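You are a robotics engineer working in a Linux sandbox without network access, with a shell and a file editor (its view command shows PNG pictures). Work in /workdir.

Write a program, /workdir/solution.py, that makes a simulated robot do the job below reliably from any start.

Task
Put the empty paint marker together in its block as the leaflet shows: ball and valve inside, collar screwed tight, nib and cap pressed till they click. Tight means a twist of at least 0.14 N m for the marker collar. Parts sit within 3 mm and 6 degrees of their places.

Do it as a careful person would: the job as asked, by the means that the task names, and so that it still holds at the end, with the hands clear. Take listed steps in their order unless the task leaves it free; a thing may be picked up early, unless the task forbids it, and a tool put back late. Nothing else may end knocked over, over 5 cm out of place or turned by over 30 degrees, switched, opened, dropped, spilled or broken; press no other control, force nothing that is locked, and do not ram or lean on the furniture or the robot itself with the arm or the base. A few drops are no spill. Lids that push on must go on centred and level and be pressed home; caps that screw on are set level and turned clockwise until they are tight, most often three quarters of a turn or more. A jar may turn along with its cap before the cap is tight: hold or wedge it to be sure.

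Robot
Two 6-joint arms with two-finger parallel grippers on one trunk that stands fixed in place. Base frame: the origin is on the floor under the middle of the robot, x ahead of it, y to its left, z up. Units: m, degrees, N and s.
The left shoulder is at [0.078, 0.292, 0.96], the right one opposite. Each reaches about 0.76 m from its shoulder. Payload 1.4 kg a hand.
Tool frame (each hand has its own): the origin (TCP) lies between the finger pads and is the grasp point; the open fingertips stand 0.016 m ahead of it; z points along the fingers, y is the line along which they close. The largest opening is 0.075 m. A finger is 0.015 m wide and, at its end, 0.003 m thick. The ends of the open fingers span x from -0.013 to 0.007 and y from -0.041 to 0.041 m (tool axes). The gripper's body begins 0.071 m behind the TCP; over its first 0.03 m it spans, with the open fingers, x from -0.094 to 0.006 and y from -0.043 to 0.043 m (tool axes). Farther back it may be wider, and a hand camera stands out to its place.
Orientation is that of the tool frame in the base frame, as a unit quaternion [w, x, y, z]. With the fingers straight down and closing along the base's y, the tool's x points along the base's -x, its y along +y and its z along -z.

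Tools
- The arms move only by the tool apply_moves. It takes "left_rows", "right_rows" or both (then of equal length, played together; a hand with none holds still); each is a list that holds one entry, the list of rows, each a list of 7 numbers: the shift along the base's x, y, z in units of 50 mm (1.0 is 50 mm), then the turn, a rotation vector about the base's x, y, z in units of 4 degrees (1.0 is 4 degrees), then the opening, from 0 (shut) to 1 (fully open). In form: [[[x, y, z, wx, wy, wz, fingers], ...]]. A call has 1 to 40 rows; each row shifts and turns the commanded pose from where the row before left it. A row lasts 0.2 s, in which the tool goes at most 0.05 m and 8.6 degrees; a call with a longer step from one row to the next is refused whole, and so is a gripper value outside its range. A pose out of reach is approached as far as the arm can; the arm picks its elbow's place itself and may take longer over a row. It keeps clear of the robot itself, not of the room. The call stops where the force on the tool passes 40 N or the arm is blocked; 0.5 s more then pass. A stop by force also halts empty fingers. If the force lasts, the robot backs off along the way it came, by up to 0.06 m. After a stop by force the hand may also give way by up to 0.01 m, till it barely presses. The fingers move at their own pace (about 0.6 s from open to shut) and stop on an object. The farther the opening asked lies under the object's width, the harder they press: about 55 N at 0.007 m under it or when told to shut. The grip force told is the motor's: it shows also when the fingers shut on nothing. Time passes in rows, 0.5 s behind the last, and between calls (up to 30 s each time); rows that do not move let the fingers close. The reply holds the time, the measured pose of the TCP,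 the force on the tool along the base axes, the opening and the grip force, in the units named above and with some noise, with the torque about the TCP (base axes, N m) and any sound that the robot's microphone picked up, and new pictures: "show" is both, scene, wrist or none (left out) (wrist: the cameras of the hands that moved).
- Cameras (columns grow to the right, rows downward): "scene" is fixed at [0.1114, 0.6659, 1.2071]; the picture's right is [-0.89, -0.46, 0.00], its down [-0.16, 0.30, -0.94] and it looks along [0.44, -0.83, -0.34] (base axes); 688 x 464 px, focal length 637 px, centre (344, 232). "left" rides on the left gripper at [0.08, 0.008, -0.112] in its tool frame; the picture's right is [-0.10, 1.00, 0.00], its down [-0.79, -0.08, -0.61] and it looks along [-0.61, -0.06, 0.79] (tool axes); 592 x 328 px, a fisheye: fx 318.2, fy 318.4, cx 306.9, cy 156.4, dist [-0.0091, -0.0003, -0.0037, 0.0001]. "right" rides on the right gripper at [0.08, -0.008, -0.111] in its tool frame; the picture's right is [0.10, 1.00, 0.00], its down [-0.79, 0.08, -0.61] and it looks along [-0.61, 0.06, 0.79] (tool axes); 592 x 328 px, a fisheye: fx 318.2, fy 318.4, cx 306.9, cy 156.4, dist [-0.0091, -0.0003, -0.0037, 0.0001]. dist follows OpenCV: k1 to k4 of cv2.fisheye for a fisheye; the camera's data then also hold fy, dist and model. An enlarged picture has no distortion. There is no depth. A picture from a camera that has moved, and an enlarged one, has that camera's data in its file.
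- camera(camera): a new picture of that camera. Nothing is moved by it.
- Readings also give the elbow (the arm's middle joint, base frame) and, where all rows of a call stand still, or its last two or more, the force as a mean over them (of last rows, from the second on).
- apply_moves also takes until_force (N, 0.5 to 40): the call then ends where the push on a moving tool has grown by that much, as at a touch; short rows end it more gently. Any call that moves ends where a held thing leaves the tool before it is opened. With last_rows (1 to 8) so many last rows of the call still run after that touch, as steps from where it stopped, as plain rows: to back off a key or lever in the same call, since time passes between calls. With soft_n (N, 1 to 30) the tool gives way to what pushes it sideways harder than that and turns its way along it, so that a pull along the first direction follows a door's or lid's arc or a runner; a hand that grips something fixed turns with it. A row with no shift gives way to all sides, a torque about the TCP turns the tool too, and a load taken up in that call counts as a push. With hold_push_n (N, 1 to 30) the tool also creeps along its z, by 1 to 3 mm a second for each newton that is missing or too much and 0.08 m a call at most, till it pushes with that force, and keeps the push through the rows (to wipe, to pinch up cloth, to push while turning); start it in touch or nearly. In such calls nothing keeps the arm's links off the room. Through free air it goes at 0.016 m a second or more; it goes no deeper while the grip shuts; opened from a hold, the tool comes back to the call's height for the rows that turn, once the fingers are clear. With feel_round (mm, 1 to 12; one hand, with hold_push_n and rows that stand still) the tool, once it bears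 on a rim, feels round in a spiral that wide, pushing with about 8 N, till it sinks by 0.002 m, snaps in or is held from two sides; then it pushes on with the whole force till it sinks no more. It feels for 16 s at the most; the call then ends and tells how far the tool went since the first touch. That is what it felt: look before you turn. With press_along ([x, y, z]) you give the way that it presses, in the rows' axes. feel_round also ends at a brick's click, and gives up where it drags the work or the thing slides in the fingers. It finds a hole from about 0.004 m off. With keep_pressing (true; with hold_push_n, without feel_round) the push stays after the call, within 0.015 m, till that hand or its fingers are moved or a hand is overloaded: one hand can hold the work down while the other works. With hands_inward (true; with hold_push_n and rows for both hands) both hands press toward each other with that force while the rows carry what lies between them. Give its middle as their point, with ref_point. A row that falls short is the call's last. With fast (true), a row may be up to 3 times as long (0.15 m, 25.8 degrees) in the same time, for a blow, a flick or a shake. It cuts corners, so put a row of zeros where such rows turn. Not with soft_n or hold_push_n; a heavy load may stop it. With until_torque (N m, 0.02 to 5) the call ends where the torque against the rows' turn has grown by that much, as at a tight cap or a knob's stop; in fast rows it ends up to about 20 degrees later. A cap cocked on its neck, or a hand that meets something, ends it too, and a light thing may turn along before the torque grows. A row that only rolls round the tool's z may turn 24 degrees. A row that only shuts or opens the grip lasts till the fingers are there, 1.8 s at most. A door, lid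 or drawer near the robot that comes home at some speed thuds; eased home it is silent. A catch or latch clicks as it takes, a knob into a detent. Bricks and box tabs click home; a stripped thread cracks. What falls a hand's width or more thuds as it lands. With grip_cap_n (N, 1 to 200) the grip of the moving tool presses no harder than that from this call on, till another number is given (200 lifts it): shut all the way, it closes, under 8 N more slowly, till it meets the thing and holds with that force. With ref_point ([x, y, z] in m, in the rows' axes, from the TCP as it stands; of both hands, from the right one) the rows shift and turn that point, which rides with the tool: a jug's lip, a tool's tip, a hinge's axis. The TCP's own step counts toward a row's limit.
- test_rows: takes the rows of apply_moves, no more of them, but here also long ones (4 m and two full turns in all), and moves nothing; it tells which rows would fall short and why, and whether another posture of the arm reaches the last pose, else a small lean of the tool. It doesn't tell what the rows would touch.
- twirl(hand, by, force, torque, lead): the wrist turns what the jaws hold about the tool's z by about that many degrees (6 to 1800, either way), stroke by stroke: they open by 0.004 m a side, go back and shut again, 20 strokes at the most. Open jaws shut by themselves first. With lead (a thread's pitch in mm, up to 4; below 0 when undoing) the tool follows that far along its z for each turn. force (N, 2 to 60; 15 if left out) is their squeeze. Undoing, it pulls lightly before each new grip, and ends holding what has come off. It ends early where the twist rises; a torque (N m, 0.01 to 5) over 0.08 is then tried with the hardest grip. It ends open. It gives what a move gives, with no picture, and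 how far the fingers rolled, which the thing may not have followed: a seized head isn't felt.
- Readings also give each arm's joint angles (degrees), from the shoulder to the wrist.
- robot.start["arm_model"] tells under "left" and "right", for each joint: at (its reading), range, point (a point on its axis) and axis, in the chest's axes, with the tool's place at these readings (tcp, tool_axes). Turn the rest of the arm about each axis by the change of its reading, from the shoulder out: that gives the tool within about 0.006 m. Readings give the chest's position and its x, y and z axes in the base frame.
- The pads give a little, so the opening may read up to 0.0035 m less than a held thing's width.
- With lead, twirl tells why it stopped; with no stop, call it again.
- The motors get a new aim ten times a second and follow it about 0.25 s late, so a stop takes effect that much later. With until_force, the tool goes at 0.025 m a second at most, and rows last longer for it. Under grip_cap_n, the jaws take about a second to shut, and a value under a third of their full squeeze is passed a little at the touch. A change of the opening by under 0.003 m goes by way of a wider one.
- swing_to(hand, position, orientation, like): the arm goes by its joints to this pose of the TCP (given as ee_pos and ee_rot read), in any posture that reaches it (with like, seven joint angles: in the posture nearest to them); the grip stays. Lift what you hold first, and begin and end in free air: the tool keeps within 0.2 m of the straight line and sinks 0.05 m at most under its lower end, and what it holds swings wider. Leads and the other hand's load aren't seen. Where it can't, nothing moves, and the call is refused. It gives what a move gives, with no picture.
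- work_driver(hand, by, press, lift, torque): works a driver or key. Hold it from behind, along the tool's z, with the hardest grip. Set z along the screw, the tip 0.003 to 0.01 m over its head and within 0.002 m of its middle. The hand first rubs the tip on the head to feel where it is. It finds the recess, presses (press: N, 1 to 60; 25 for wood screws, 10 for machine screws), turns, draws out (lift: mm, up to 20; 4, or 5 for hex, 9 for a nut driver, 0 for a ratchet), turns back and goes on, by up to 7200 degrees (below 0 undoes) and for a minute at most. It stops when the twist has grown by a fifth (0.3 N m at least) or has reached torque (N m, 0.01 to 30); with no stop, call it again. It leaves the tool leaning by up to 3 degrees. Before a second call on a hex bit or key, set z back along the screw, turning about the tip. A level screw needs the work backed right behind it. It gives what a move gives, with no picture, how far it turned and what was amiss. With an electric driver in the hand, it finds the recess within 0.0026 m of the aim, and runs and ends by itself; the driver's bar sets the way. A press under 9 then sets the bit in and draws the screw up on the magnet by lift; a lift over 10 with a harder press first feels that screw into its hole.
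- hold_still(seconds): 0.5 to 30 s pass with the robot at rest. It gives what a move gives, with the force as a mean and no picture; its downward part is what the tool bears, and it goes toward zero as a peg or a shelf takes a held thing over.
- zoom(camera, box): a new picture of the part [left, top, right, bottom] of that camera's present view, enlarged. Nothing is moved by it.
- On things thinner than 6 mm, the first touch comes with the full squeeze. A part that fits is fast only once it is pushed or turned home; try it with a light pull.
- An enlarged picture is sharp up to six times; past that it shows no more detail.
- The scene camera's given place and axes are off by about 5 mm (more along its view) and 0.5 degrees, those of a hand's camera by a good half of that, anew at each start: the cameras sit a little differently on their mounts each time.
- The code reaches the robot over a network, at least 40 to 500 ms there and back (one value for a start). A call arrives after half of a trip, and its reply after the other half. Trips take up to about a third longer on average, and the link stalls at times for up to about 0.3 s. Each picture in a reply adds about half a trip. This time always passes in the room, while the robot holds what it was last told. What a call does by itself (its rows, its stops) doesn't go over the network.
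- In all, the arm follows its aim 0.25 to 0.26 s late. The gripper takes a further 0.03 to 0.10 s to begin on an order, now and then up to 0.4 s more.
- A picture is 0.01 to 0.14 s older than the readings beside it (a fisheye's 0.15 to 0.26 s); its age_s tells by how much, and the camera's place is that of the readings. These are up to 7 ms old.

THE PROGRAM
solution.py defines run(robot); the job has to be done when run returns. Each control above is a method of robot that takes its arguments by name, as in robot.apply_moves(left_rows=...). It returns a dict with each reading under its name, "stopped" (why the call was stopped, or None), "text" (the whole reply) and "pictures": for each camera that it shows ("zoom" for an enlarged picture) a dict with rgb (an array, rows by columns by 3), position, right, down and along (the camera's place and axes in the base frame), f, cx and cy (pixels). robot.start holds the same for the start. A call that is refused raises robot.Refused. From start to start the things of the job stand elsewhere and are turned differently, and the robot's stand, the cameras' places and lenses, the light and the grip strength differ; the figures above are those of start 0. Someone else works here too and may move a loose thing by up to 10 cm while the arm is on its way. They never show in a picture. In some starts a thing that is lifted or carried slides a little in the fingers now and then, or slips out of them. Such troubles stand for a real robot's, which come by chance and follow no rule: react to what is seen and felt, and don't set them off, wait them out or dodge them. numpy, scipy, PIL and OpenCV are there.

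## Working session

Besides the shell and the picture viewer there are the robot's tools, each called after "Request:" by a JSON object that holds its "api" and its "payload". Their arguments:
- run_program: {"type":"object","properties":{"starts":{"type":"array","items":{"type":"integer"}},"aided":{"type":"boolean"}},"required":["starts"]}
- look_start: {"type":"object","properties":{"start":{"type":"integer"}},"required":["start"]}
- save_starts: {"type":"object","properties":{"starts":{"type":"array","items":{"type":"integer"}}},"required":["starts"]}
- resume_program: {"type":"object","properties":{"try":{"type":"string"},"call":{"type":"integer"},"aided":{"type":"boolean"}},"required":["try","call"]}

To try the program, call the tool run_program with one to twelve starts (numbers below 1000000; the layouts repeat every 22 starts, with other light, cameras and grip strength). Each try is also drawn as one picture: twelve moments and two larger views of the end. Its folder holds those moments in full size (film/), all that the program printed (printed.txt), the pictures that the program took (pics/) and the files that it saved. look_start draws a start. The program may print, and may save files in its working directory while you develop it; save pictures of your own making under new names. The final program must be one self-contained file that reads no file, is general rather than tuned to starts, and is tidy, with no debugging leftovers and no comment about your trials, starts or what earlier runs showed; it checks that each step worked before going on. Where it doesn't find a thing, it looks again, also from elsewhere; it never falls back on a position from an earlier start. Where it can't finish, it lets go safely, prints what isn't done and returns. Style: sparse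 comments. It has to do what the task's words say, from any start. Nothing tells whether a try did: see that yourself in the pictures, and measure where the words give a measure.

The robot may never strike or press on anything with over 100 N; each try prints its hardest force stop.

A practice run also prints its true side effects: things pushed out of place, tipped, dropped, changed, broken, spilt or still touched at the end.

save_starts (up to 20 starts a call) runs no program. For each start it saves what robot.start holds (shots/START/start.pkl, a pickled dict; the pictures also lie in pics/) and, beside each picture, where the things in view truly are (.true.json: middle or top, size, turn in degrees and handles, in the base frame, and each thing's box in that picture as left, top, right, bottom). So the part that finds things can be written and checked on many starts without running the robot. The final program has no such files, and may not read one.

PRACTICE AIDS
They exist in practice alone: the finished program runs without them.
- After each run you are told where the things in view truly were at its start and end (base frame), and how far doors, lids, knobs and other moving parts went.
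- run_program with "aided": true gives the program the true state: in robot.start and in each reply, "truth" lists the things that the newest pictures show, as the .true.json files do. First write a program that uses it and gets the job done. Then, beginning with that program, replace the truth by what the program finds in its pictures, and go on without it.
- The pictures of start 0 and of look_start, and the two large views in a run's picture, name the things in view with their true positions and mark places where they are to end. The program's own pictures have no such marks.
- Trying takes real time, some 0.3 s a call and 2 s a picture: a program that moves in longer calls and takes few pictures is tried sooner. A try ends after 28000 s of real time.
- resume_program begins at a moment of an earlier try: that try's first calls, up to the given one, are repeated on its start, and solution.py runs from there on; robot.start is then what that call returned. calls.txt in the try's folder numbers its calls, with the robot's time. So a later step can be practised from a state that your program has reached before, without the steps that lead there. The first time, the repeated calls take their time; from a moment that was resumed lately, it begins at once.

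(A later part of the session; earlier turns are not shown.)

```bash
cd /workdir && cat dev/plan.py dev/kin.py; cat dev/dbg.py; cat dev/e15.py
```

```text
# ---------------------------------------------------------------- choosing grasps

Grasp = collections.namedtuple('Grasp', 'arm hold width gape away')
# Where between the pads a part may be pinched, and what that costs.
PINCHES = (((0, 0, 0.009), 0.0), ((0, 0, 0.0122), 1.0), ((0.0025, 0, 0.0125), 1.5), ((-0.003, 0, 0.0125), 1.5))
TIPS = (0, 0, 0.0105)
TURN_AT, TURN_GAPE = 0.13, 0.033
LEAD = 0.0025 / (2 * math.pi)


def holding(height, yaw, tilt, pinch=PINCHES[0][0]):
    """The tool's pose in the frame of a part that it pinches at that height."""
    return frame(tool_axes(yaw, tilt), height * UP) @ frame(None, -np.array(pinch))


def strain(arm, T):
    """A cost for the posture at a pose: small in the middle of the arm's reach, infinite outside."""
    q = arm.reach(T, 3 * DEG)
    if q is None:
        return math.inf
    failures = sum(np.abs(q - other).max() < 25 * DEG for other in arm.shunned)
    return (6 * DEG / arm.slack(q)) ** 2 + 0.3 * (q[4] - math.pi / 2) ** 2 + 0.15 * q[5] ** 2 + 2.5 * failures


def facings(part):
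    return np.arange(0, 360, 90 if part is NIB else 15) * DEG


def level_frame(part, T):
    """The same place, with a round part's x axis turned as far up as it goes."""
    if part is BALL:
        return frame(None, apply(T, part.waist * UP) - part.waist * UP)
    if part is NIB or abs(T[2, 2]) > 0.9:
        return T
    y = unit(np.cross(T[:3, 2], UP))
    return frame(np.c_[np.cross(y, T[:3, 2]), y, T[:3, 2]], T[:3, 3])


def holds(part, T):
    """(cost, tool pose in the part's frame) of the grasps that leave the part's foot free."""
    base = inv(T) @ level_frame(part, T)
    for yaw, tilt, (pinch, cost) in itertools.product(facings(part), range(-75, 96, 5), PINCHES):
        yield cost + ((tilt - 22) / 45) ** 2, base @ holding(part.waist, yaw, tilt * DEG, pinch)


def handles(part, T):
    """The same for the grasps that only serve to carry it elsewhere."""
    lying = abs(T[2, 2]) < 0.9
    ahead = bearing(T[:3, 2 * lying])
    heights = part.length / 2, part.waist, part.length / 5
    choices = itertools.product(range(0, 360, 90), (0, -10, 10), range(-40, 60, 6), PINCHES)
    for yaw, skew, tilt, (pinch, cost) in choices:
        endwise = lying and yaw % 180 > 0
        for height in heights[:1] if endwise else heights[part is COLLAR:]:
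            tool = shifted(holding(0, ahead + (yaw + skew) * DEG, tilt * DEG, pinch), apply(T, height * UP))
            yield cost + 3 * endwise + abs(skew) / 5, inv(T) @ tool


def girth(part, hold):
    """How wide the part is between the pads."""
    height, endwise = apply(hold, TIPS)[2], abs(hold[2, 1]) > 0.7
    near = [p for p in part.shape.pieces if endwise or p[:, 2].min() - 0.006 < height < p[:, 2].max() + 0.006]
    return float(np.ptp(np.vstack(near) @ hold[:3, 1]))


class Planner:
    def __init__(self, bench):
        self.bench = bench

    @staticmethod
    def way_in(arm, T, width, room):
        """The opening and the shift with which the hand can come to a grasp, and a cost for tightness."""
        def leeway(shift, gape):
            pose = shifted(T, shift)
            q = arm.reach(pose, 2 * DEG)
            if q is None:
                return 0.0
            spheres = arm.spheres(q, gape, pose=pose)
            spheres[:, 3] += np.clip(0.1 * (np.linalg.norm(spheres[:, :3] - T[:3, 3], axis=1) - 0.03), 0, 0.006)
            things, floor, _ = room(spheres)
            return things * (things > 0.0015 and floor > 0.0003)

        for spare in (0.016, 0.01, 0.006):
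            gape = min(width + spare, FULL)
            there = leeway(np.zeros(3), gape)
            for way in (unit(UP - T[:3, 2]), UP, -T[:3, 2]) if there else ():
                away = 0.06 / max(way[2], 0.6) * way
                least = min(there, *(leeway(k * away, gape) for k in (0.18, 0.45, 1)))
                if least:
                    return gape, away, 0.004 / min(least, 0.01) + (0.016 / spare - 1) * 1.5
        return None

    @staticmethod
    def best(options, check):
        """The cheapest of (cost, ...) options once check has added its own cost or refused."""
        best = math.inf, None
        for cost, *option in sorted(options, key=lambda o: o[0])[:1500]:
            if cost + 0.4 >= best[0]:
                break
            extra, result = check(*option) or (math.inf, None)
            best = min(best, (cost + extra, result), key=lambda b: b[0])
        return best

    def goals(self, part):
        """Poses in which the part enters the marker."""
        base = self.bench.base(part)
        return [base @ level(0, 0, part.entry, yaw * DEG) for yaw in range(0, 360, 180 if part is NIB else 15)]

    def delivery(self, arm, part, hold, room):
        def check(goal):
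            least = 1.0
            for rise in (0, part.hover + 0.018, -min(part.entry - part.seat, part.waist)):
                q = arm.reach(shifted(goal @ hold, rise * UP), 2 * DEG)
                if q is None:
                    return None
                least = min(least, *room(arm.spheres(q, 0.04)))
            return (0.008 / min(least, 0.02), goal) if least > 0.008 else None
        return self.best([(strain(arm, shifted(goal @ hold, 0.01 * UP)), goal) for goal in self.goals(part)], check)

    def usable(self, T, candidates):
        """Those grasps, for either arm, in which the hand points down and stays above the table."""
        hand = hand_spheres(30, 0)
        for cost, hold in candidates:
            tool = T @ hold
            downward = tool[2, 2] < -0.3 and abs(tool[2, 1]) < 0.6
            if downward and (apply(tool, hand[:, :3])[:, 2] - hand[:, 3]).min() > self.bench.table:
                yield from ((cost + 8 * tool[2, 1] ** 2, arm, hold) for arm in self.bench.arms)

    def deliverable(self, part, T):
        """The grasps on a part that rests like this with which it could be put in."""
        bench, known, options = self.bench, {}, []
        beside = {arm: bench.obstacles(arm, [part, BARREL, *bench.fitted], False) for arm in bench.arms}
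        for cost, arm, hold in self.usable(T, holds(part, T)):
            key = arm, *hold[2, :3].round(2), *hold[0, :3].round(2) * (part is NIB)
            if key not in known:
                known[key] = self.delivery(arm, part, hold, beside[arm])[0]
            if known[key] < math.inf:
                options.append((cost + known[key], arm, hold))
        return options

    def choose(self, part, T, options):
        """The cost of the best grasp among the options that the hand can get to, and that grasp."""
        rooms = {arm: self.bench.obstacles(arm, [part], False) for arm in self.bench.arms}

        def check(arm, hold):
            width = girth(part, hold)
            way = self.way_in(arm, T @ hold, width, rooms[arm])
            eye = apply(T @ hold, arm.mount[:3, 3])
            blind = self.bench.hidden(eye, apply(T, part.middle), self.bench.bodies([part]))
            return way and (way[2] + 4 * blind, Grasp(arm, hold, width, *way[:2]))
        return self.best([(cost + strain(arm, T @ hold), arm, hold) for cost, arm, hold in options], check)

    def free_spots(self, part):
        bench = self.bench
        room = bench.obstacles(bench.arms[0], [part], False)
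        for x, y in itertools.product(np.arange(-0.32, 0.33, 0.04), (-0.16, -0.135, -0.11, -0.025, 0.025)):
            floor = floor_at(lattice(0.035, 0.035) + (x, y, 0))
            spot = apply(bench.board, (x, y, floor[0]))
            if np.ptp(floor) == 0 and room(np.array([[*spot, 0.03]]))[0] > 0.025:
                yield spot

    def detour(self, part, T):
        """A grasp on a part, a new place from which it is easy to put in, and the way to set it down there."""
        anchor = np.r_[apply(T, part.middle)[:2], part.shape.lowest(T)]
        grounded = shifted(T, (self.bench.table - anchor[2] - 0.0004) * UP)
        carries = list(self.usable(grounded, handles(part, T)))
        places = [level(*spot, yaw * DEG) @ shifted(T, -anchor)
                  for spot in self.free_spots(part) for yaw in range(0, 360, 20)]
        likely = sorted(self.deliverable(part, grounded), key=lambda o: o[0])[:20]
        firsts = [self.choose(part, T, [c for c in carries if c[1] is arm]) for arm in self.bench.arms]
        for _, grasp in sorted(firsts, key=lambda f: f[0]):
            def check(place):
                landing = self.choose(part, place, [(0, grasp.arm, grasp.hold)])[1]
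                return landing and self.choose(part, place, likely)[1] and (0, (grasp, place, landing))
            options = [(strain(grasp.arm, place @ grasp.hold), place) for place in places] if grasp and likely else []
            options = [(0.5 * cost + min(c + strain(arm, place @ hold) for c, arm, hold in likely), place)
                       for cost, place in options if cost < math.inf]
            plan = self.best(options, check)[1]
            if plan:
                return plan
        return None

    def postures(self, arm, poses, opening):
        """For each pose (cost, the arm's spheres), or None where it is out of reach or too near to something."""
        room = self.bench.obstacles(arm, [BARREL, *self.bench.fitted], False)
        for T in poses:
            cost = strain(arm, T)
            spheres = arm.spheres(arm.reach(T, 0), opening) if cost < 5 else None
            yield (cost, spheres) if cost < 5 and room(spheres).min() > 0.006 else None

    def twist(self):
        """Who holds the barrel and how, and who turns the collar: at which tilt, from which yaw to which."""
        barrel, yaws, options = self.bench.barrel, np.arange(-130, 131, 10) * DEG, []
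        grips = [holding(height * MM, yaw * DEG, tilt * DEG, TIPS)
                 for height in (50, 62, 72) for yaw in range(0, 360, 6) for tilt in (-70, -62, -54, -47, 70, 77)]
        for turner in self.bench.arms:
            holder = turner.mate
            ahead = bearing(barrel[:3, 3] - turner.kin.point[0]) - bearing(barrel[:3, 0])
            turns = {}
            for tilt in np.array([-30, -15, 0, 15, 30, 45, 57, 68, 78]) * DEG:
                poses = [barrel @ holding(TURN_AT, yaw, tilt, TIPS) for yaw in ahead + yaws]
                turns[tilt] = list(self.postures(turner, poses, TURN_GAPE))
            fronts = self.postures(holder, [barrel @ T for T in grips], 0.027)
            backs = self.postures(holder, [barrel @ shifted(T, -0.035 * T[:3, 2]) for T in grips], 0.042)
            for T, front, back in zip(grips, fronts, backs):
                for tilt, stances in turns.items() if front and back else ():
                    run = []
                    for yaw, stance in zip(ahead + yaws, stances):
                        room = spacing(stance[1], front[1]) if stance else 0
                        run = run[-11:] + [stance[0] + (0.02 / room) ** 2] if room > 0.007 else []
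                        for n in range(3, len(run) + 1):
                            cost = 12 / (n - 1) + sum(run[-n:]) / n + 0.5 * front[0] + abs(tilt)
                            options.append((cost, holder, T, turner, tilt, yaw, yaw - (n - 1) * 10 * DEG))
        if not options:
            raise Trouble('found no way to hold the barrel while the collar is turned')
        trace('note', 'twist cost', min(o[0] for o in options))
        return min(options, key=lambda o: o[0])[1:]

    def pressing(self, part):
        """The grasp on a part in the marker with which an arm gives way least as it presses down."""
        bench, options = self.bench, []
        T = bench.barrel @ bench.fitted[part]
        for arm, yaw, tilt in itertools.product(bench.arms, facings(part), range(-30, 55, 3)):
            hold = holding(part.waist, yaw, tilt * DEG)
            q = arm.reach(T @ hold, 3 * DEG)
            if q is not None and arm.reach(shifted(T @ hold, 0.03 * UP), 4 * DEG) is not None:
                give = 25 * arm.effort(q, T[:3, 3]) / (10 * DEG)
                options.append((2 * give[3:] @ give[3:] + strain(arm, T @ hold), arm, hold, girth(part, hold)))
        rooms = {arm: bench.obstacles(arm, [BARREL, *bench.fitted], False) for arm in bench.arms}

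        def check(arm, hold, width):
            if rooms[arm](arm.spheres(arm.reach(T @ hold, 0), width + 0.012)).min() > 0.01:
                return 0, Grasp(arm, hold, width, width + 0.012, 0.03 * UP)
        return self.best(options, check)[1]
"""Puts the paint marker together: ball, valve, collar, nib, cap.

Things are found by fitting the edges of their models to the pictures. The board is the landmark by which each
hand's camera tells where that hand truly is. The arms are steered joint by joint, past the joints' friction.
"""
import collections
import contextlib
import functools
import itertools
import math

import cv2
import numpy as np
from scipy.spatial import ConvexHull
from scipy.spatial.distance import cdist
from scipy.spatial.transform import Rotation

UP = np.array([0.0, 0.0, 1.0])
DEG = math.pi / 180
MM = 0.001
FULL = 0.075


# ---------------------------------------------------------------- poses and kinematics

def unit(v):
    v = np.asarray(v, float)
    return v / (np.linalg.norm(v, axis=-1, keepdims=True) + 1e-12)


def rot(v):
    return cv2.Rodrigues(np.asarray(v, float))[0]


def rotvec(R):
    return Rotation.from_matrix(R).as_rotvec()


def frame(R=None, p=(0, 0, 0)):
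    T = np.eye(4)
    if R is not None:
        T[:3, :3] = R
    T[:3, 3] = p
    return T


def inv(T):
    return frame(T[:3, :3].T, -T[:3, :3].T @ T[:3, 3])


def apply(T, pts):
    return np.asarray(pts, float) @ T[:3, :3].T + T[:3, 3]


def gap(A, B):
    """Shift and turn that lead from pose A to pose B."""
    return np.r_[B[:3, 3] - A[:3, 3], rotvec(B[:3, :3] @ A[:3, :3].T)]


def nudge(T, d):
    return frame(rot(d[3:]) @ T[:3, :3], T[:3, 3] + d[:3])


def shifted(T, d):
    return frame(None, d) @ T


def level(x, y, z, yaw):
    return frame(rot(yaw * UP), (x, y, z))


def bearing(v):
    return math.atan2(v[1], v[0])


def wrap(angle, period=2 * math.pi):
    return (angle + period / 2) % period - period / 2


class Kinematics:
    JOINTS = [0, 1, 3, 4, 5, 6]

    def __init__(self, model, chest):
        j = self.JOINTS
        self.at = np.radians(model['at'])[j]
        self.low, self.high = np.radians(model['range'])[j].T
        self.point = np.array(model['point'])[j] + chest
        self.axis = unit(np.array(model['axis'])[j])
        u, _, vt = np.linalg.svd(np.array(model['tool_axes']).T)
        self.tool = frame(u @ vt, np.array(model['tcp']) + chest)
        p = self.point
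        self.sense = np.sign(self.axis[0, 2])
        self.offset = np.linalg.norm((p[1] - p[0])[:2])
        self.upper, self.fore = np.linalg.norm(p[2] - p[1]), np.linalg.norm(p[3] - p[2])
        self.bend = math.acos((p[3] - p[2])[2] / self.fore) - self.at[1] - self.at[2]
        wrist = p[5] + self.axis[5] * ((p[4] - p[5]) @ self.axis[5])
        self.link = np.linalg.norm(wrist - p[3])
        self.wrist = apply(inv(self.tool), wrist)

    def links(self, q):
        T, out = np.eye(4), []
        for a, p, d in zip(self.axis, self.point, q - self.at):
            R = rot(a * d)
            T = T @ frame(R, p - R @ p)
            out.append(T)
        return np.array(out)

    def fk(self, q):
        return self.links(q)[-1] @ self.tool

    def chain(self, q):
        L = self.links(q)
        axes = np.einsum('nij,nj->ni', L[:, :3, :3], self.axis)
        points = np.einsum('nij,nj->ni', L[:, :3, :3], self.point) + L[:, :3, 3]
        return L[-1] @ self.tool, axes, points

    def jacobian(self, q):
        T, axes, points = self.chain(q)
        return T, np.vstack([np.cross(axes, T[:3, 3] - points).T, axes.T])

    def folded(self, q, least):
        """The same posture, drawn in toward the shoulder till the elbow is bent by at least that much."""
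        shares = np.array([0, -self.fore, self.fore + self.upper, -self.upper, 0, 0]) / (self.fore + self.upper)
        return q + max(least - self.bend - q[2], 0) * shares

    def rough_ik(self, T):
        """The elbow-up posture that comes nearest to a pose, whatever the joints' ranges."""
        w = apply(T, self.wrist)
        dx, dy = (w - self.point[0])[:2]
        yaw = math.atan2(dy, dx)
        R = rot(-yaw * UP) @ T[:3, :3]
        side = math.asin(np.clip(R[1, 2], -1, 1))
        pitch = math.atan2(R[0, 2], R[2, 2]) % (2 * math.pi)
        roll = math.atan2(R[1, 0], R[1, 1])
        r = math.hypot(dx, dy) - self.offset - self.link * math.sin(pitch)
        h = w[2] - self.point[1, 2] - self.link * math.cos(pitch)
        c = (r * r + h * h - self.upper ** 2 - self.fore ** 2) / (2 * self.upper * self.fore)
        c = min(max(c, -0.995), 0.995)
        elbow = math.acos(c)
        q1 = math.atan2(r, h) - math.atan2(self.fore * math.sin(elbow), self.upper + self.fore * c)
        q2 = elbow - self.bend
        s = self.sense
        return np.array([s * yaw, q1, q2, pitch - q1 - q2, math.pi / 2 - s * side, s * roll])


def read_pose(reply, hand):
    w, x, y, z = reply[hand + '_ee_rot']
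    return frame(Rotation.from_quat([x, y, z, w]).as_matrix(), reply[hand + '_ee_pos'])


def read_joints(kin, reply, hand):
    """Joint angles, sharpened by the finer reading of the tool's pose."""
    q = np.radians(reply[hand + '_joint angles'])[kin.JOINTS]
    T, J = kin.jacobian(q)
    w = np.r_[[1 / 0.00012] * 3, [1 / (0.05 * DEG)] * 3]
    A = J * w[:, None]
    return q + np.linalg.solve(A.T @ A + np.eye(6) / (0.032 * DEG) ** 2, A.T @ (w * gap(T, read_pose(reply, hand))))

import pickle,time
np.set_printoptions(precision=2,suppress=True,linewidth=200)
LOG=open('log.txt','w')
def say(*a): print(*a,file=LOG,flush=True)
def trace(kind,*a):
    if kind=='sent' and (x:=[l for l in a[1]['text'].split('\n') if not l.startswith(('left_','right_','chest','clock','stops so far','left joints','right joints','head pan'))]): say('REPLY',a[1]['clock'],x)
    if kind=='registered': say('reg',a[0] and a[0].name,a[2].support,a[2].counts,a[2].x*1000)
    if kind=='settled' and a[1]>5: say('settled',a[1],a[2]*1000)
N=[0]; SENT=[]; KEEP=False
def draw(view,bodies,col=(0,255,0)):
    im=(255*(view.rgb/255.)**.7).astype(np.uint8)
    for s,T in bodies:
        for u in view.outline(s,T,bodies,6)[1]: cv2.circle(im,tuple(np.round(u).astype(int)),1,col,-1)
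    return im
_trace=trace
def trace(kind,*a):
    if kind=='registered' and a[2].support[0]>.6 and np.abs(a[2].x[:3]).max()<.0015: return
    _trace(kind,*a)
    if kind=='sent': SENT.append((a[0].name,a[0].q,a[0].aim,a[0].torque,a[0].kin.jacobian(a[0].q)[1]))
    if kind=='note': say(*a)
    if kind=='inspected' and KEEP:
        N[0]+=1; p,v,b,T=a; checkpoint(f'insp{N[0]}{p.name}',b.robot,(b,p,v,T))
    if kind=='trouble':
        import traceback; say('TROUBLE',a[0],[f.name for f in traceback.extract_tb(a[0].__traceback__)])
    if kind=='fitted':
        tag,views,shape,T0,T,fit=a; N[0]+=1
        say('fit',N[0],tag,gap(T0,T)*[1e3,1e3,1e3,57,57,57],fit.support,fit.counts)
        cv2.imwrite(f'f{N[0]:03d}_{tag}.jpg',np.hstack([cv2.resize(draw(v,[(shape,T)]),(592,592))[::-1,::-1,::-1] for v in views]))
def from_truth(b,robot):
    TR={t['name']:t for t in robot.start['truth']}; B=TR['marker filling board']
    W=b.board@inv(level(*B['centre'][:2],.758,B['yaw']*DEG))
    for p in PARTS:
        t=[t for n,t in TR.items() if n.endswith(p.name)][0]
        b.places[p]=W@level(*t['centre'][:2],t['foot_top_z'][0],t['yaw']*DEG)
class Counter:
    def __init__(s,r,n=0): s.r=r; s.n=n; s.start=r.start; s.Refused=r.Refused; s.seen={}
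    def __getattr__(s,k):
        def f(**kw):
            s.n+=1; out=getattr(s.r,k)(**kw); s.last=out
            if 'truth' in out: s.truth={t['name'].split()[-1]:t for t in out['truth']}; [s.seen.setdefault(k,[]).append(t) for k,t in s.truth.items()]
            return out
        return f
def _named(robot): return dict(robot=robot,**{k:v for k,v in globals().items() if isinstance(v,(Part,Shape,type)) and k[0].isupper() and getattr(v,'__module__',__name__)==__name__})
def checkpoint(name,robot,obj):
    ids={id(v):k for k,v in _named(robot).items()}
    class P(pickle.Pickler):
        def persistent_id(s,o): return ids.get(id(o))
    with open(f'ck_{name}.pkl','wb') as f: P(f).dump((robot.n,obj))
    say('CHECKPOINT',name,robot.n)
def restore(path,robot):
    names=_named(robot)
    class U(pickle.Unpickler):
        def persistent_load(s,k): return names[k]
    n,obj=U(open(path,'rb')).load()
    if robot: robot.n=n
    b=obj.bench if hasattr(obj,'bench') else obj[0] if isinstance(obj,tuple) else obj
    for a in b.arms: a.__dict__.update({'eye':8 if a.name=='left' else -8,'in_step':True,'astir':False,'shunned':[],**a.__dict__})
    return obj
def true(robot,*names):
    robot.zoom(camera='scene',box=[0,0,688,464])
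    return {n:[robot.truth[n][k] for k in ('centre','yaw','tilt')] for n in names if n in robot.truth}
import glob
RESUME=None
def run(robot):
    robot=Counter(robot); first=0
    if RESUME: J=restore(glob.glob('/workdir/runs/%s/ck_%s.pkl'%RESUME)[0],robot); first=int(RESUME[1][0])
    else: J=Job(robot)
    count=collections.Counter()
    def hook(name):
        f=getattr(Job,name)
        def g(self,*a):
            key=f'{i}{name[:3]}'; count[key]+=1
            checkpoint(key+str(count[key]),robot,self); return f(self,*a)
        setattr(Job,name,g)
    for n in ('install','screw','press'): hook(n)
    try:
        for i,part in list(enumerate(PARTS))[first:]:
            if RESUME and i==first and RESUME[1][1:4]!='ins' and J.attempt(J.screw if i==2 else functools.partial(J.press,part)): continue
            say('####',part.name,'cpu',int(time.process_time()))
            if not J.persist(functools.partial(J.install,part)): say('FAILED',part.name); print('FAILED',part.name); break
        else: say('DONE',J.persist(J.recover))
    except Exception:
        import traceback; say('CRASH',traceback.format_exc()); print('CRASH')
    pickle.dump(SENT,open('sent.pkl','wb'))
```

```bash
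cd /workdir && ls runs/072_start586645 | head -50; ls runs/072_start586645/pics | wc -l; grep -n "cap" runs/072_start586645/printed.txt | head -60; ls runs | wc -l; du -sh runs
```

```text
calls.txt
ck_0ins1.pkl
ck_1ins1.pkl
ck_2ins1.pkl
ck_2scr1.pkl
ck_3ins1.pkl
ck_3pre1.pkl
ck_4ins1.pkl
ck_4ins2.pkl
ck_4ins3.pkl
ck_4ins4.pkl
ck_4ins5.pkl
ck_4ins6.pkl
ck_4ins7.pkl
f001_recheck.jpg
f002_recheck.jpg
f003_ball.jpg
f004_ball.jpg
f005_recheck.jpg
f006_recheck.jpg
f007_valve.jpg
f008_valve.jpg
f009_valve.jpg
f010_recheck.jpg
f011_recheck.jpg
f012_collar.jpg
f013_collar.jpg
f014_collar.jpg
f015_collar.jpg
f016_collar.jpg
f017_collar.jpg
f018_collar.jpg
f019_collar.jpg
f020_collar.jpg
f021_collar.jpg
f022_collar.jpg
f023_collar.jpg
f024_collar.jpg
f025_collar.jpg
f026_collar.jpg
f027_collar.jpg
f028_recheck.jpg
f029_recheck.jpg
f030_nib.jpg
f031_nib.jpg
f032_nib.jpg
f033_nib.jpg
f034_nib.jpg
f035_recheck.jpg
f036_recheck.jpg
482
1:the cap catches on the nib
26:FAILED cap
315
32G	runs
```

```bash
cd /workdir && sed -n '/#### cap/,$p' runs/072_start586645/log.txt | cut -c1-220 | head -120; df -h /workdir | tail -1; grep -h "inspect cap" runs/07[012]_*/log.txt runs/06[4-7]_*/log.txt | cut -c1-200 | grep -v "1.  *\]), array(\[[0-9. ]*-1" | head -70
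```

```text
#### cap cpu 88
CHECKPOINT 4ins1 506
track [-0.25 -0.29  0.    0.   -0.    0.27] (0.8613177299648276, 0.7410040542578598)
review cap 0.8996479138579547
reg right [0.93] [69.] [ 0.65  1.74  1.5   2.86 -5.63  0.13]
inspect cap 3 [array([1.53, 0.54, 0.04]), array([ 1.3 ,  0.42, -0.05])]
cost 2.760840775613302
pick cap right [-0.98  0.   -0.17  0.03] (0.027599985938070334, 0.04359998593807034, array([0.  , 0.  , 0.06]))
reg right [0.] [0.] [0. 0. 0. 0. 0. 0.]
fit 35 recheck [ 0.09 -2.58 -1.52  0.48 -3.79  3.05] 0.59846621810934 0
reg right [0.] [0.] [0. 0. 0. 0. 0. 0.]
fit 36 recheck [-1.35  0.03  1.33 -0.49  3.06  0.13] 0.5004029898133914 0
gripped cap 0.0264
reg right [0.] [0.] [0. 0. 0. 0. 0. 0.]
reg right [0.] [0.] [0. 0. 0. 0. 0. 0.]
reg left [0.] [0.] [0. 0. 0. 0. 0. 0.]
watch [-0.09  0.03 -0.    0.05 -3.29  0.  ] [0.   0.44 0.   0.71] [False, True, True]
unplaced 0.0 [0. 0.] [0. 0. 0.]
fit 37 cap [-3.88 -2.45 -1.23 -3.05  2.3   0.  ] [0.83 0.64] [37. 35.]
pass [ 1.02  1.06 18.19]
reg right [0.] [0.] [0. 0. 0. 0. 0. 0.]
reg right [0.] [0.] [0. 0. 0. 0. 0. 0.]
reg left [0.] [0.] [0. 0. 0. 0. 0. 0.]
watch [ 0.05 -0.14 -0.01 -2.61 -3.66  0.  ] [0.   0.58 0.   0.67] [False, True, True]
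unplaced 0.0 [0. 0.] [0. 0. 0.]
fit 38 cap [-0.19  0.2   0.63 -0.42 -0.58 -0.  ] [0.88 0.65] [50. 31.]
pass [ 1.42  0.67 18.42]
reg right [0.] [0.] [0. 0. 0. 0. 0. 0.]
reg right [0.] [0.] [0. 0. 0. 0. 0. 0.]
reg left [0.] [0.] [0. 0. 0. 0. 0. 0.]
watch [-0.04 -0.06 -0.    0.6  -4.57  0.  ] [0.   0.86 0.   0.73] [False, True, True]
unplaced 0.0 [0. 0.] [0. 0. 0.]
fit 39 cap [-0.38 -0.36 -0.02  0.12 -0.11 -0.  ] [0.87 0.66] [49. 31.]
pass [ 0.69  0.78 18.31]
reg right [0.] [0.] [0. 0. 0. 0. 0. 0.]
reg right [0.] [0.] [0. 0. 0. 0. 0. 0.]
reg left [0.] [0.] [0. 0. 0. 0. 0. 0.]
watch [ 0.05 -0.23 -0.01 -0.01 -5.89  0.  ] [0.   0.69 0.   0.74] [False, True, True]
unplaced 0.7176938972471948 [ 0. 56.] [-0.72  0.67  0.42]
fit 40 cap [ 0.17 -0.25 -0.33  0.74  0.48 -0.  ] [0.85 0.64] [48. 32.]
pass [ 0.88  1.07 17.89]
reg right [0.] [0.] [0. 0. 0. 0. 0. 0.]
reg right [0.] [0.] [0. 0. 0. 0. 0. 0.]
reg left [0.] [0.] [0. 0. 0. 0. 0. 0.]
watch [ 0.06 -0.21 -0.01 -1.09 -5.07  0.  ] [0.   0.72 0.   0.72] [False, True, True]
unplaced 0.6698829843419024 [ 0. 48.] [-2.27 -0.19  0.42]
fit 41 cap [ 0.37 -0.79  0.09 -0.54 -0.12  0.  ] [0.86 0.63] [42. 33.]
pass [ 1.12  0.14 17.89]
reg right [0.] [0.] [0. 0. 0. 0. 0. 0.]
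reg right [0.] [0.] [0. 0. 0. 0. 0. 0.]
reg left [0.] [0.] [0. 0. 0. 0. 0. 0.]
watch [-0.02 -0.01 -0.01 -0.55 -2.6   0.  ] [0.   0.85 0.   0.7 ] [False, True, True]
unplaced 0.6967523141376796 [ 0. 34.] [-0.16  0.67  0.33]
fit 42 cap [-0.14  0.91  0.11  0.22 -0.06 -0.  ] [0.85 0.62] [42. 32.]
TROUBLE the cap catches on the nib ['attempt', 'g', 'install', 'put_in', 'pass_nib']
CHECKPOINT 4ins2 610
track [ 0.14 -0.02  0.    0.   -0.   -0.59] (0.8605943635388281, 0.7400208917195823)
review cap 0.5346272363427094
reg right [0.86] [188.] [-0.05 -2.04 -1.11 -8.59  2.93 -2.25]
watch [-0.3  -0.38  0.01 -0.58  4.48 -0.  ] [0.73 0.84 0.71 0.44] [True, True]
fit 43 cap [ 0.56 -0.15  0.22 -1.48 -0.53 -0.01] [0.21 0.21] [113.  98.]
reg right [0.] [0.] [0. 0. 0. 0. 0. 0.]
inspect cap 3 [array([1.64, 0.62, 0.1 ]), array([ 1.62,  0.75, -0.01])]
cost 2.597050994287304
pick cap right [-0.97  0.   -0.26  0.04] (0.027599999266295312, 0.04359999926629531, array([0.  , 0.  , 0.06]))
reg right [0.] [0.] [0. 0. 0. 0. 0. 0.]
fit 44 recheck [ 0.85 -0.21  0.99 -0.34  2.17  0.12] 0.6198550067323696 0
reg right [0.] [0.] [0. 0. 0. 0. 0. 0.]
fit 45 recheck [ 0.21  0.14  1.42 -0.49  3.18 -0.29] 0.5783761601219061 0
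REPLY 1197.3 ['stopped in row 6 (right hand): the force on the tool passed its limit at 54 N (the readings are from after the stop); the commanded pose is now the measured one']
TROUBLE the right arm fell short: stopped in row 6 (right hand): the force on the tool passed its limit at 54 N (the readings are from after the stop); the commanded pose is now the measured one ['attempt', 'g', 'install
REPLY 1201.3 ['stopped in row 1 (right hand): the arm was blocked; the commanded pose is now the measured one']
TROUBLE the right arm fell short: stopped in row 1 (right hand): the arm was blocked; the commanded pose is now the measured one ['attempt', 'recover', 'withdraw', 'relax', 'send']
REPLY 1207.7 ['right hand out of reach, approached as far as the arm can: row 2 (row 2: joint 3 at its end (1 is at the shoulder); short by 0.012 m and 2.0 degrees)']
TROUBLE the right arm fell short: out of reach ['attempt', 'recover', 'withdraw', 'glide', 'sweep', 'follow', 'send']
REPLY 1214.2 ['right hand out of reach, approached as far as the arm can: row 2 (row 2: joint 3 at its end (1 is at the shoulder); short by 0.012 m and 2.0 degrees)']
TROUBLE the right arm fell short: out of reach ['attempt', 'recover', 'withdraw', 'glide', 'sweep', 'follow', 'send']
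CHECKPOINT 4ins3 655
REPLY 1218.7 ['right hand out of reach, approached as far as the arm can: row 5 (row 5: joint 3, 4 at its end (1 is at the shoulder); short by 0.023 m and 2.0 degrees)']
TROUBLE the right arm fell short: out of reach ['attempt', 'g', 'install', 'review', 'in_place', 'park', 'travel', 'follow', 'send']
REPLY 1225.0 ['right hand out of reach, approached as far as the arm can: row 2 (row 2: joint 3, 4 at its end (1 is at the shoulder); short by 0.006 m and 1.0 degrees)']
TROUBLE the right arm fell short: out of reach ['attempt', 'recover', 'withdraw', 'glide', 'sweep', 'follow', 'send']
REPLY 1231.3 ['right hand out of reach, approached as far as the arm can: row 2 (row 2: joint 3, 4 at its end (1 is at the shoulder); short by 0.012 m and 2.0 degrees)']
TROUBLE the right arm fell short: out of reach ['attempt', 'recover', 'withdraw', 'glide', 'sweep', 'follow', 'send']
REPLY 1237.4 ['right hand out of reach, approached as far as the arm can: row 1 (row 1: joint 3, 4 at its end (1 is at the shoulder); short by 0.014 m and 1.0 degrees)']
TROUBLE the right arm fell short: out of reach ['attempt', 'recover', 'withdraw', 'glide', 'sweep', 'follow', 'send']
CHECKPOINT 4ins4 673
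REPLY 1241.3 ['right hand out of reach, approached as far as the arm can: row 2 (row 2: joint 3, 4 at its end (1 is at the shoulder); short by 0.009 m and 1.0 degrees)']
TROUBLE the right arm fell short: out of reach ['attempt', 'g', 'install', 'review', 'prepare', 'find_board', 'lookouts', 'park', 'travel', 'follow', 'send']
REPLY 1247.4 ['right hand out of reach, approached as far as the arm can: row 1 (row 1: joint 3, 4 at its end (1 is at the shoulder); short by 0.01 m and 0.0 degrees)']
TROUBLE the right arm fell short: out of reach ['attempt', 'recover', 'withdraw', 'glide', 'sweep', 'follow', 'send']
REPLY 1251.0 ['right hand out of reach, approached as far as the arm can: row 1 (row 1: joint 3, 4 at its end (1 is at the shoulder); short by 0.005 m and 0.0 degrees)']
TROUBLE the right arm fell short: out of reach ['attempt', 'recover', 'withdraw', 'relax', 'send']
REPLY 1254.6 ['right hand out of reach, approached as far as the arm can: row 1 (row 1: joint 3, 4 at its end (1 is at the shoulder); short by 0.01 m and 1.0 degrees)']
TROUBLE the right arm fell short: out of reach ['attempt', 'recover', 'withdraw', 'relax', 'send']
CHECKPOINT 4ins5 687
REPLY 1258.6 ['right hand out of reach, approached as far as the arm can: row 3 (row 3: joint 3, 4 at its end (1 is at the shoulder); short by 0.012 m and 1.0 degrees)']
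TROUBLE the right arm fell short: out of reach ['attempt', 'g', 'install', 'review', 'prepare', 'find_board', 'lookouts', 'park', 'travel', 'follow', 'send']
REPLY 1262.2 ['right hand out of reach, approached as far as the arm can: row 1 (row 1: joint 3, 4 at its end (1 is at the shoulder); short by 0.006 m and 1.0 degrees)']
TROUBLE the right arm fell short: out of reach ['attempt', 'recover', 'withdraw', 'relax', 'send']
REPLY 1265.8 ['right hand out of reach, approached as far as the arm can: row 1 (row 1: joint 3, 4 at its end (1 is at the shoulder); short by 0.004 m and 1.0 degrees)']
TROUBLE the right arm fell short: out of reach ['attempt', 'recover', 'withdraw', 'relax', 'send']
REPLY 1271.9 ['right hand out of reach, approached as far as the arm can: row 1 (row 1: joint 3, 4 at its end (1 is at the shoulder); short by 0.008 m and 1.0 degrees)']
TROUBLE the right arm fell short: out of reach ['attempt', 'recover', 'withdraw', 'glide', 'sweep', 'follow', 'send']
CHECKPOINT 4ins6 701
REPLY 1276.0 ['right hand out of reach, approached as far as the arm can: row 3 (row 3: joint 3, 4 at its end (1 is at the shoulder); short by 0.01 m and 1.0 degrees)']
TROUBLE the right arm fell short: out of reach ['attempt', 'g', 'install', 'review', 'prepare', 'find_board', 'lookouts', 'park', 'travel', 'follow', 'send']
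REPLY 1279.8 ['right hand out of reach, approached as far as the arm can: row 1 (row 1: joint 3, 4 at its end (1 is at the shoulder); short by 0.011 m and 1.0 degrees)']
TROUBLE the right arm fell short: out of reach ['attempt', 'recover', 'withdraw', 'relax', 'send']
REPLY 1286.2 ['right hand out of reach, approached as far as the arm can: row 2 (row 2: joint 3, 4 at its end (1 is at the shoulder); short by 0.012 m and 2.0 degrees)']
TROUBLE the right arm fell short: out of reach ['attempt', 'recover', 'withdraw', 'glide', 'sweep', 'follow', 'send']
REPLY 1292.5 ['right hand out of reach, approached as far as the arm can: row 2 (row 2: joint 3, 4 at its end (1 is at the shoulder); short by 0.012 m and 2.0 degrees)']
TROUBLE the right arm fell short: out of reach ['attempt', 'recover', 'withdraw', 'glide', 'sweep', 'follow', 'send']
CHECKPOINT 4ins7 717
REPLY 1296.6 ['right hand out of reach, approached as far as the arm can: row 3 (row 3: joint 3, 4 at its end (1 is at the shoulder); short by 0.01 m and 1.0 degrees)']
TROUBLE the right arm fell short: out of reach ['attempt', 'g', 'install', 'review', 'prepare', 'find_board', 'lookouts', 'park', 'travel', 'follow', 'send']
REPLY 1302.7 ['right hand out of reach, approached as far as the arm can: row 1 (row 1: joint 3, 4 at its end (1 is at the shoulder); short by 0.005 m and 0.0 degrees)']
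TROUBLE the right arm fell short: out of reach ['attempt', 'recover', 'withdraw', 'glide', 'sweep', 'follow', 'send']
REPLY 1306.4 ['right hand out of reach, approached as far as the arm can: row 1 (row 1: joint 3, 4 at its end (1 is at the shoulder); short by 0.004 m and 1.0 degrees)']
TROUBLE the right arm fell short: out of reach ['attempt', 'recover', 'withdraw', 'relax', 'send']
/dev/vda        252G   34G   49G  41% /
inspect cap 2 [array([1.82, 0.87, 1.  ]), array([ 1.38,  0.53, -1.  ])]
inspect cap 2 [array([1.8 , 0.85, 1.  ]), array([ 1.38,  0.53, -1.  ])]
inspect cap 2 [array([1.74, 0.82, 1.  ]), array([ 1.37,  0.56, -1.  ])]
inspect cap 3 [array([ 1.75,  0.76, -0.01]), array([1.5 , 0.56, 0.04])]
inspect cap 3 [array([ 1.79,  0.87, -0.01]), array([1.52, 0.51, 0.06])]
inspect cap 2 [array([1.73, 0.77, 1.  ]), array([ 1.37,  0.52, -1.  ])]
inspect cap 2 [array([1.75, 0.8 , 1.  ]), array([ 1.37,  0.51, -1.  ])]
inspect cap 2 [array([1.76, 0.81, 1.  ]), array([ 1.34,  0.49, -1.  ])]
inspect cap 3 [array([1.79, 0.78, 0.  ]), array([1.58, 0.67, 0.01])]
inspect cap 3 [array([ 1.79,  0.8 , -0.01]), array([1.63, 0.7 , 0.03])]
inspect cap 3 [array([ 1.78,  0.87, -0.01]), array([1.57, 0.55, 0.06])]
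inspect cap 2 [array([1.76, 0.82, 1.  ]), array([ 1.39,  0.55, -1.  ])]
inspect cap 3 [array([ 1.75,  0.78, -0.  ]), array([1.59, 0.67, 0.02])]
inspect cap 3 [array([ 1.78,  0.8 , -0.  ]), array([1.6 , 0.67, 0.01])]
inspect cap 2 [array([1.74, 0.79, 1.  ]), array([ 1.33,  0.48, -1.  ])]
inspect cap 2 [array([1.79, 0.84, 1.  ]), array([ 1.35,  0.5 , -1.  ])]
inspect cap 2 [array([1.77, 0.82, 1.  ]), array([ 1.35,  0.5 , -1.  ])]
inspect cap 3 [array([1.77, 0.76, 0.  ]), array([1.59, 0.67, 0.04])]
inspect cap 3 [array([ 1.75,  0.74, -0.  ]), array([1.61, 0.69, 0.06])]
inspect cap 2 [array([1.74, 0.79, 1.  ]), array([ 1.34,  0.49, -1.  ])]
inspect cap 2 [array([1.74, 0.82, 1.  ]), array([ 1.39,  0.57, -1.  ])]
inspect cap 3 [array([ 1.8 ,  0.88, -0.01]), array([1.54, 0.54, 0.06])]
inspect cap 3 [array([ 1.77,  0.86, -0.01]), array([1.62, 0.6 , 0.07])]
inspect cap 3 [array([ 1.79,  0.78, -0.  ]), array([1.63, 0.72, 0.02])]
inspect cap 3 [array([ 1.77,  0.78, -0.  ]), array([1.61, 0.69, 0.03])]
inspect cap 2 [array([1.74, 0.83, 1.  ]), array([ 1.37,  0.55, -1.  ])]
inspect cap 2 [array([1.8 , 0.85, 1.  ]), array([ 1.37,  0.52, -1.  ])]
inspect cap 2 [array([1.76, 0.82, 1.  ]), array([ 1.39,  0.55, -1.  ])]
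inspect cap 3 [array([ 1.77,  0.86, -0.01]), array([1.6 , 0.58, 0.09])]
inspect cap 2 [array([1.75, 0.8 , 1.  ]), array([ 1.34,  0.5 , -1.  ])]
inspect cap 3 [array([ 1.78,  0.77, -0.  ]), array([1.62, 0.71, 0.02])]
inspect cap 3 [array([ 1.78,  0.78, -0.01]), array([1.63, 0.7 , 0.04])]
inspect cap 2 [array([1.73, 0.78, 1.  ]), array([ 1.32,  0.47, -1.  ])]
inspect cap 3 [array([1.53, 0.54, 0.04]), array([ 1.3 ,  0.42, -0.05])]
inspect cap 3 [array([1.64, 0.62, 0.1 ]), array([ 1.62,  0.75, -0.01])]
inspect cap 2 [array([1.74, 0.79, 1.  ]), array([ 1.39,  0.54, -1.  ])]
inspect cap 2 [array([1.76, 0.81, 1.  ]), array([ 1.38,  0.53, -1.  ])]
inspect cap 3 [array([ 1.78,  0.87, -0.01]), array([1.59, 0.56, 0.06])]
inspect cap 3 [array([ 1.77,  0.85, -0.01]), array([1.65, 0.63, 0.08])]
inspect cap 2 [array([1.79, 0.84, 1.  ]), array([ 1.39,  0.54, -1.  ])]
inspect cap 2 [array([1.73, 0.78, 1.  ]), array([ 1.35,  0.49, -1.  ])]
inspect cap 2 [array([1.74, 0.82, 1.  ]), array([ 1.36,  0.55, -1.  ])]
inspect cap 3 [array([ 1.69,  0.7 , -0.01]), array([1.53, 0.58, 0.02])]
inspect cap 3 [array([ 1.79,  0.87, -0.01]), array([1.67, 0.65, 0.08])]
inspect cap 2 [array([1.81, 0.85, 1.  ]), array([ 1.36,  0.51, -1.  ])]
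inspect cap 2 [array([1.79, 0.84, 1.  ]), array([ 1.36,  0.51, -1.  ])]
inspect cap 2 [array([1.73, 0.82, 1.  ]), array([ 1.35,  0.54, -1.  ])]
inspect cap 3 [array([ 1.8 ,  0.88, -0.01]), array([1.57, 0.57, 0.05])]
inspect cap 3 [array([ 1.34,  0.42, -0.04]), array([1.34, 0.51, 0.07])]
inspect cap 3 [array([1.51, 0.53, 0.02]), array([1.44, 0.54, 0.05])]
inspect cap 3 [array([ 1.8 ,  0.88, -0.01]), array([1.64, 0.62, 0.07])]
inspect cap 2 [array([1.79, 0.84, 1.  ]), array([ 1.38,  0.53, -1.  ])]
inspect cap 2 [array([1.78, 0.84, 1.  ]), array([ 1.36,  0.51, -1.  ])]
inspect cap 2 [array([1.75, 0.8 , 1.  ]), array([ 1.38,  0.53, -1.  ])]
inspect cap 3 [array([ 1.79,  0.77, -0.  ]), array([1.61, 0.7 , 0.02])]
inspect cap 3 [array([ 1.78,  0.78, -0.01]), array([1.61, 0.68, 0.01])]
inspect cap 3 [array([ 1.76,  0.86, -0.01]), array([1.56, 0.54, 0.06])]
inspect cap 3 [array([ 1.77,  0.78, -0.  ]), array([1.56, 0.62, 0.01])]
inspect cap 3 [array([ 1.75,  0.77, -0.  ]), array([1.55, 0.61, 0.01])]
inspect cap 3 [array([ 1.8 ,  0.9 , -0.01]), array([1.59, 0.65, 0.01])]
inspect cap 3 [array([ 1.77,  0.86, -0.01]), array([1.58, 0.56, 0.07])]
inspect cap 2 [array([1.76, 0.81, 1.  ]), array([ 1.37,  0.52, -1.  ])]
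inspect cap 2 [array([1.78, 0.83, 1.  ]), array([ 1.38,  0.53, -1.  ])]
inspect cap 3 [array([ 1.76,  0.78, -0.  ]), array([1.6 , 0.68, 0.03])]
inspect cap 3 [array([ 1.78,  0.79, -0.  ]), array([1.59, 0.66, 0.01])]
inspect cap 3 [array([1.77, 0.77, 0.  ]), array([1.63, 0.7 , 0.01])]
inspect cap 3 [array([ 1.76,  0.76, -0.  ]), array([1.64, 0.73, 0.02])]
inspect cap 3 [array([ 1.79,  0.88, -0.01]), array([1.64, 0.63, 0.07])]
```

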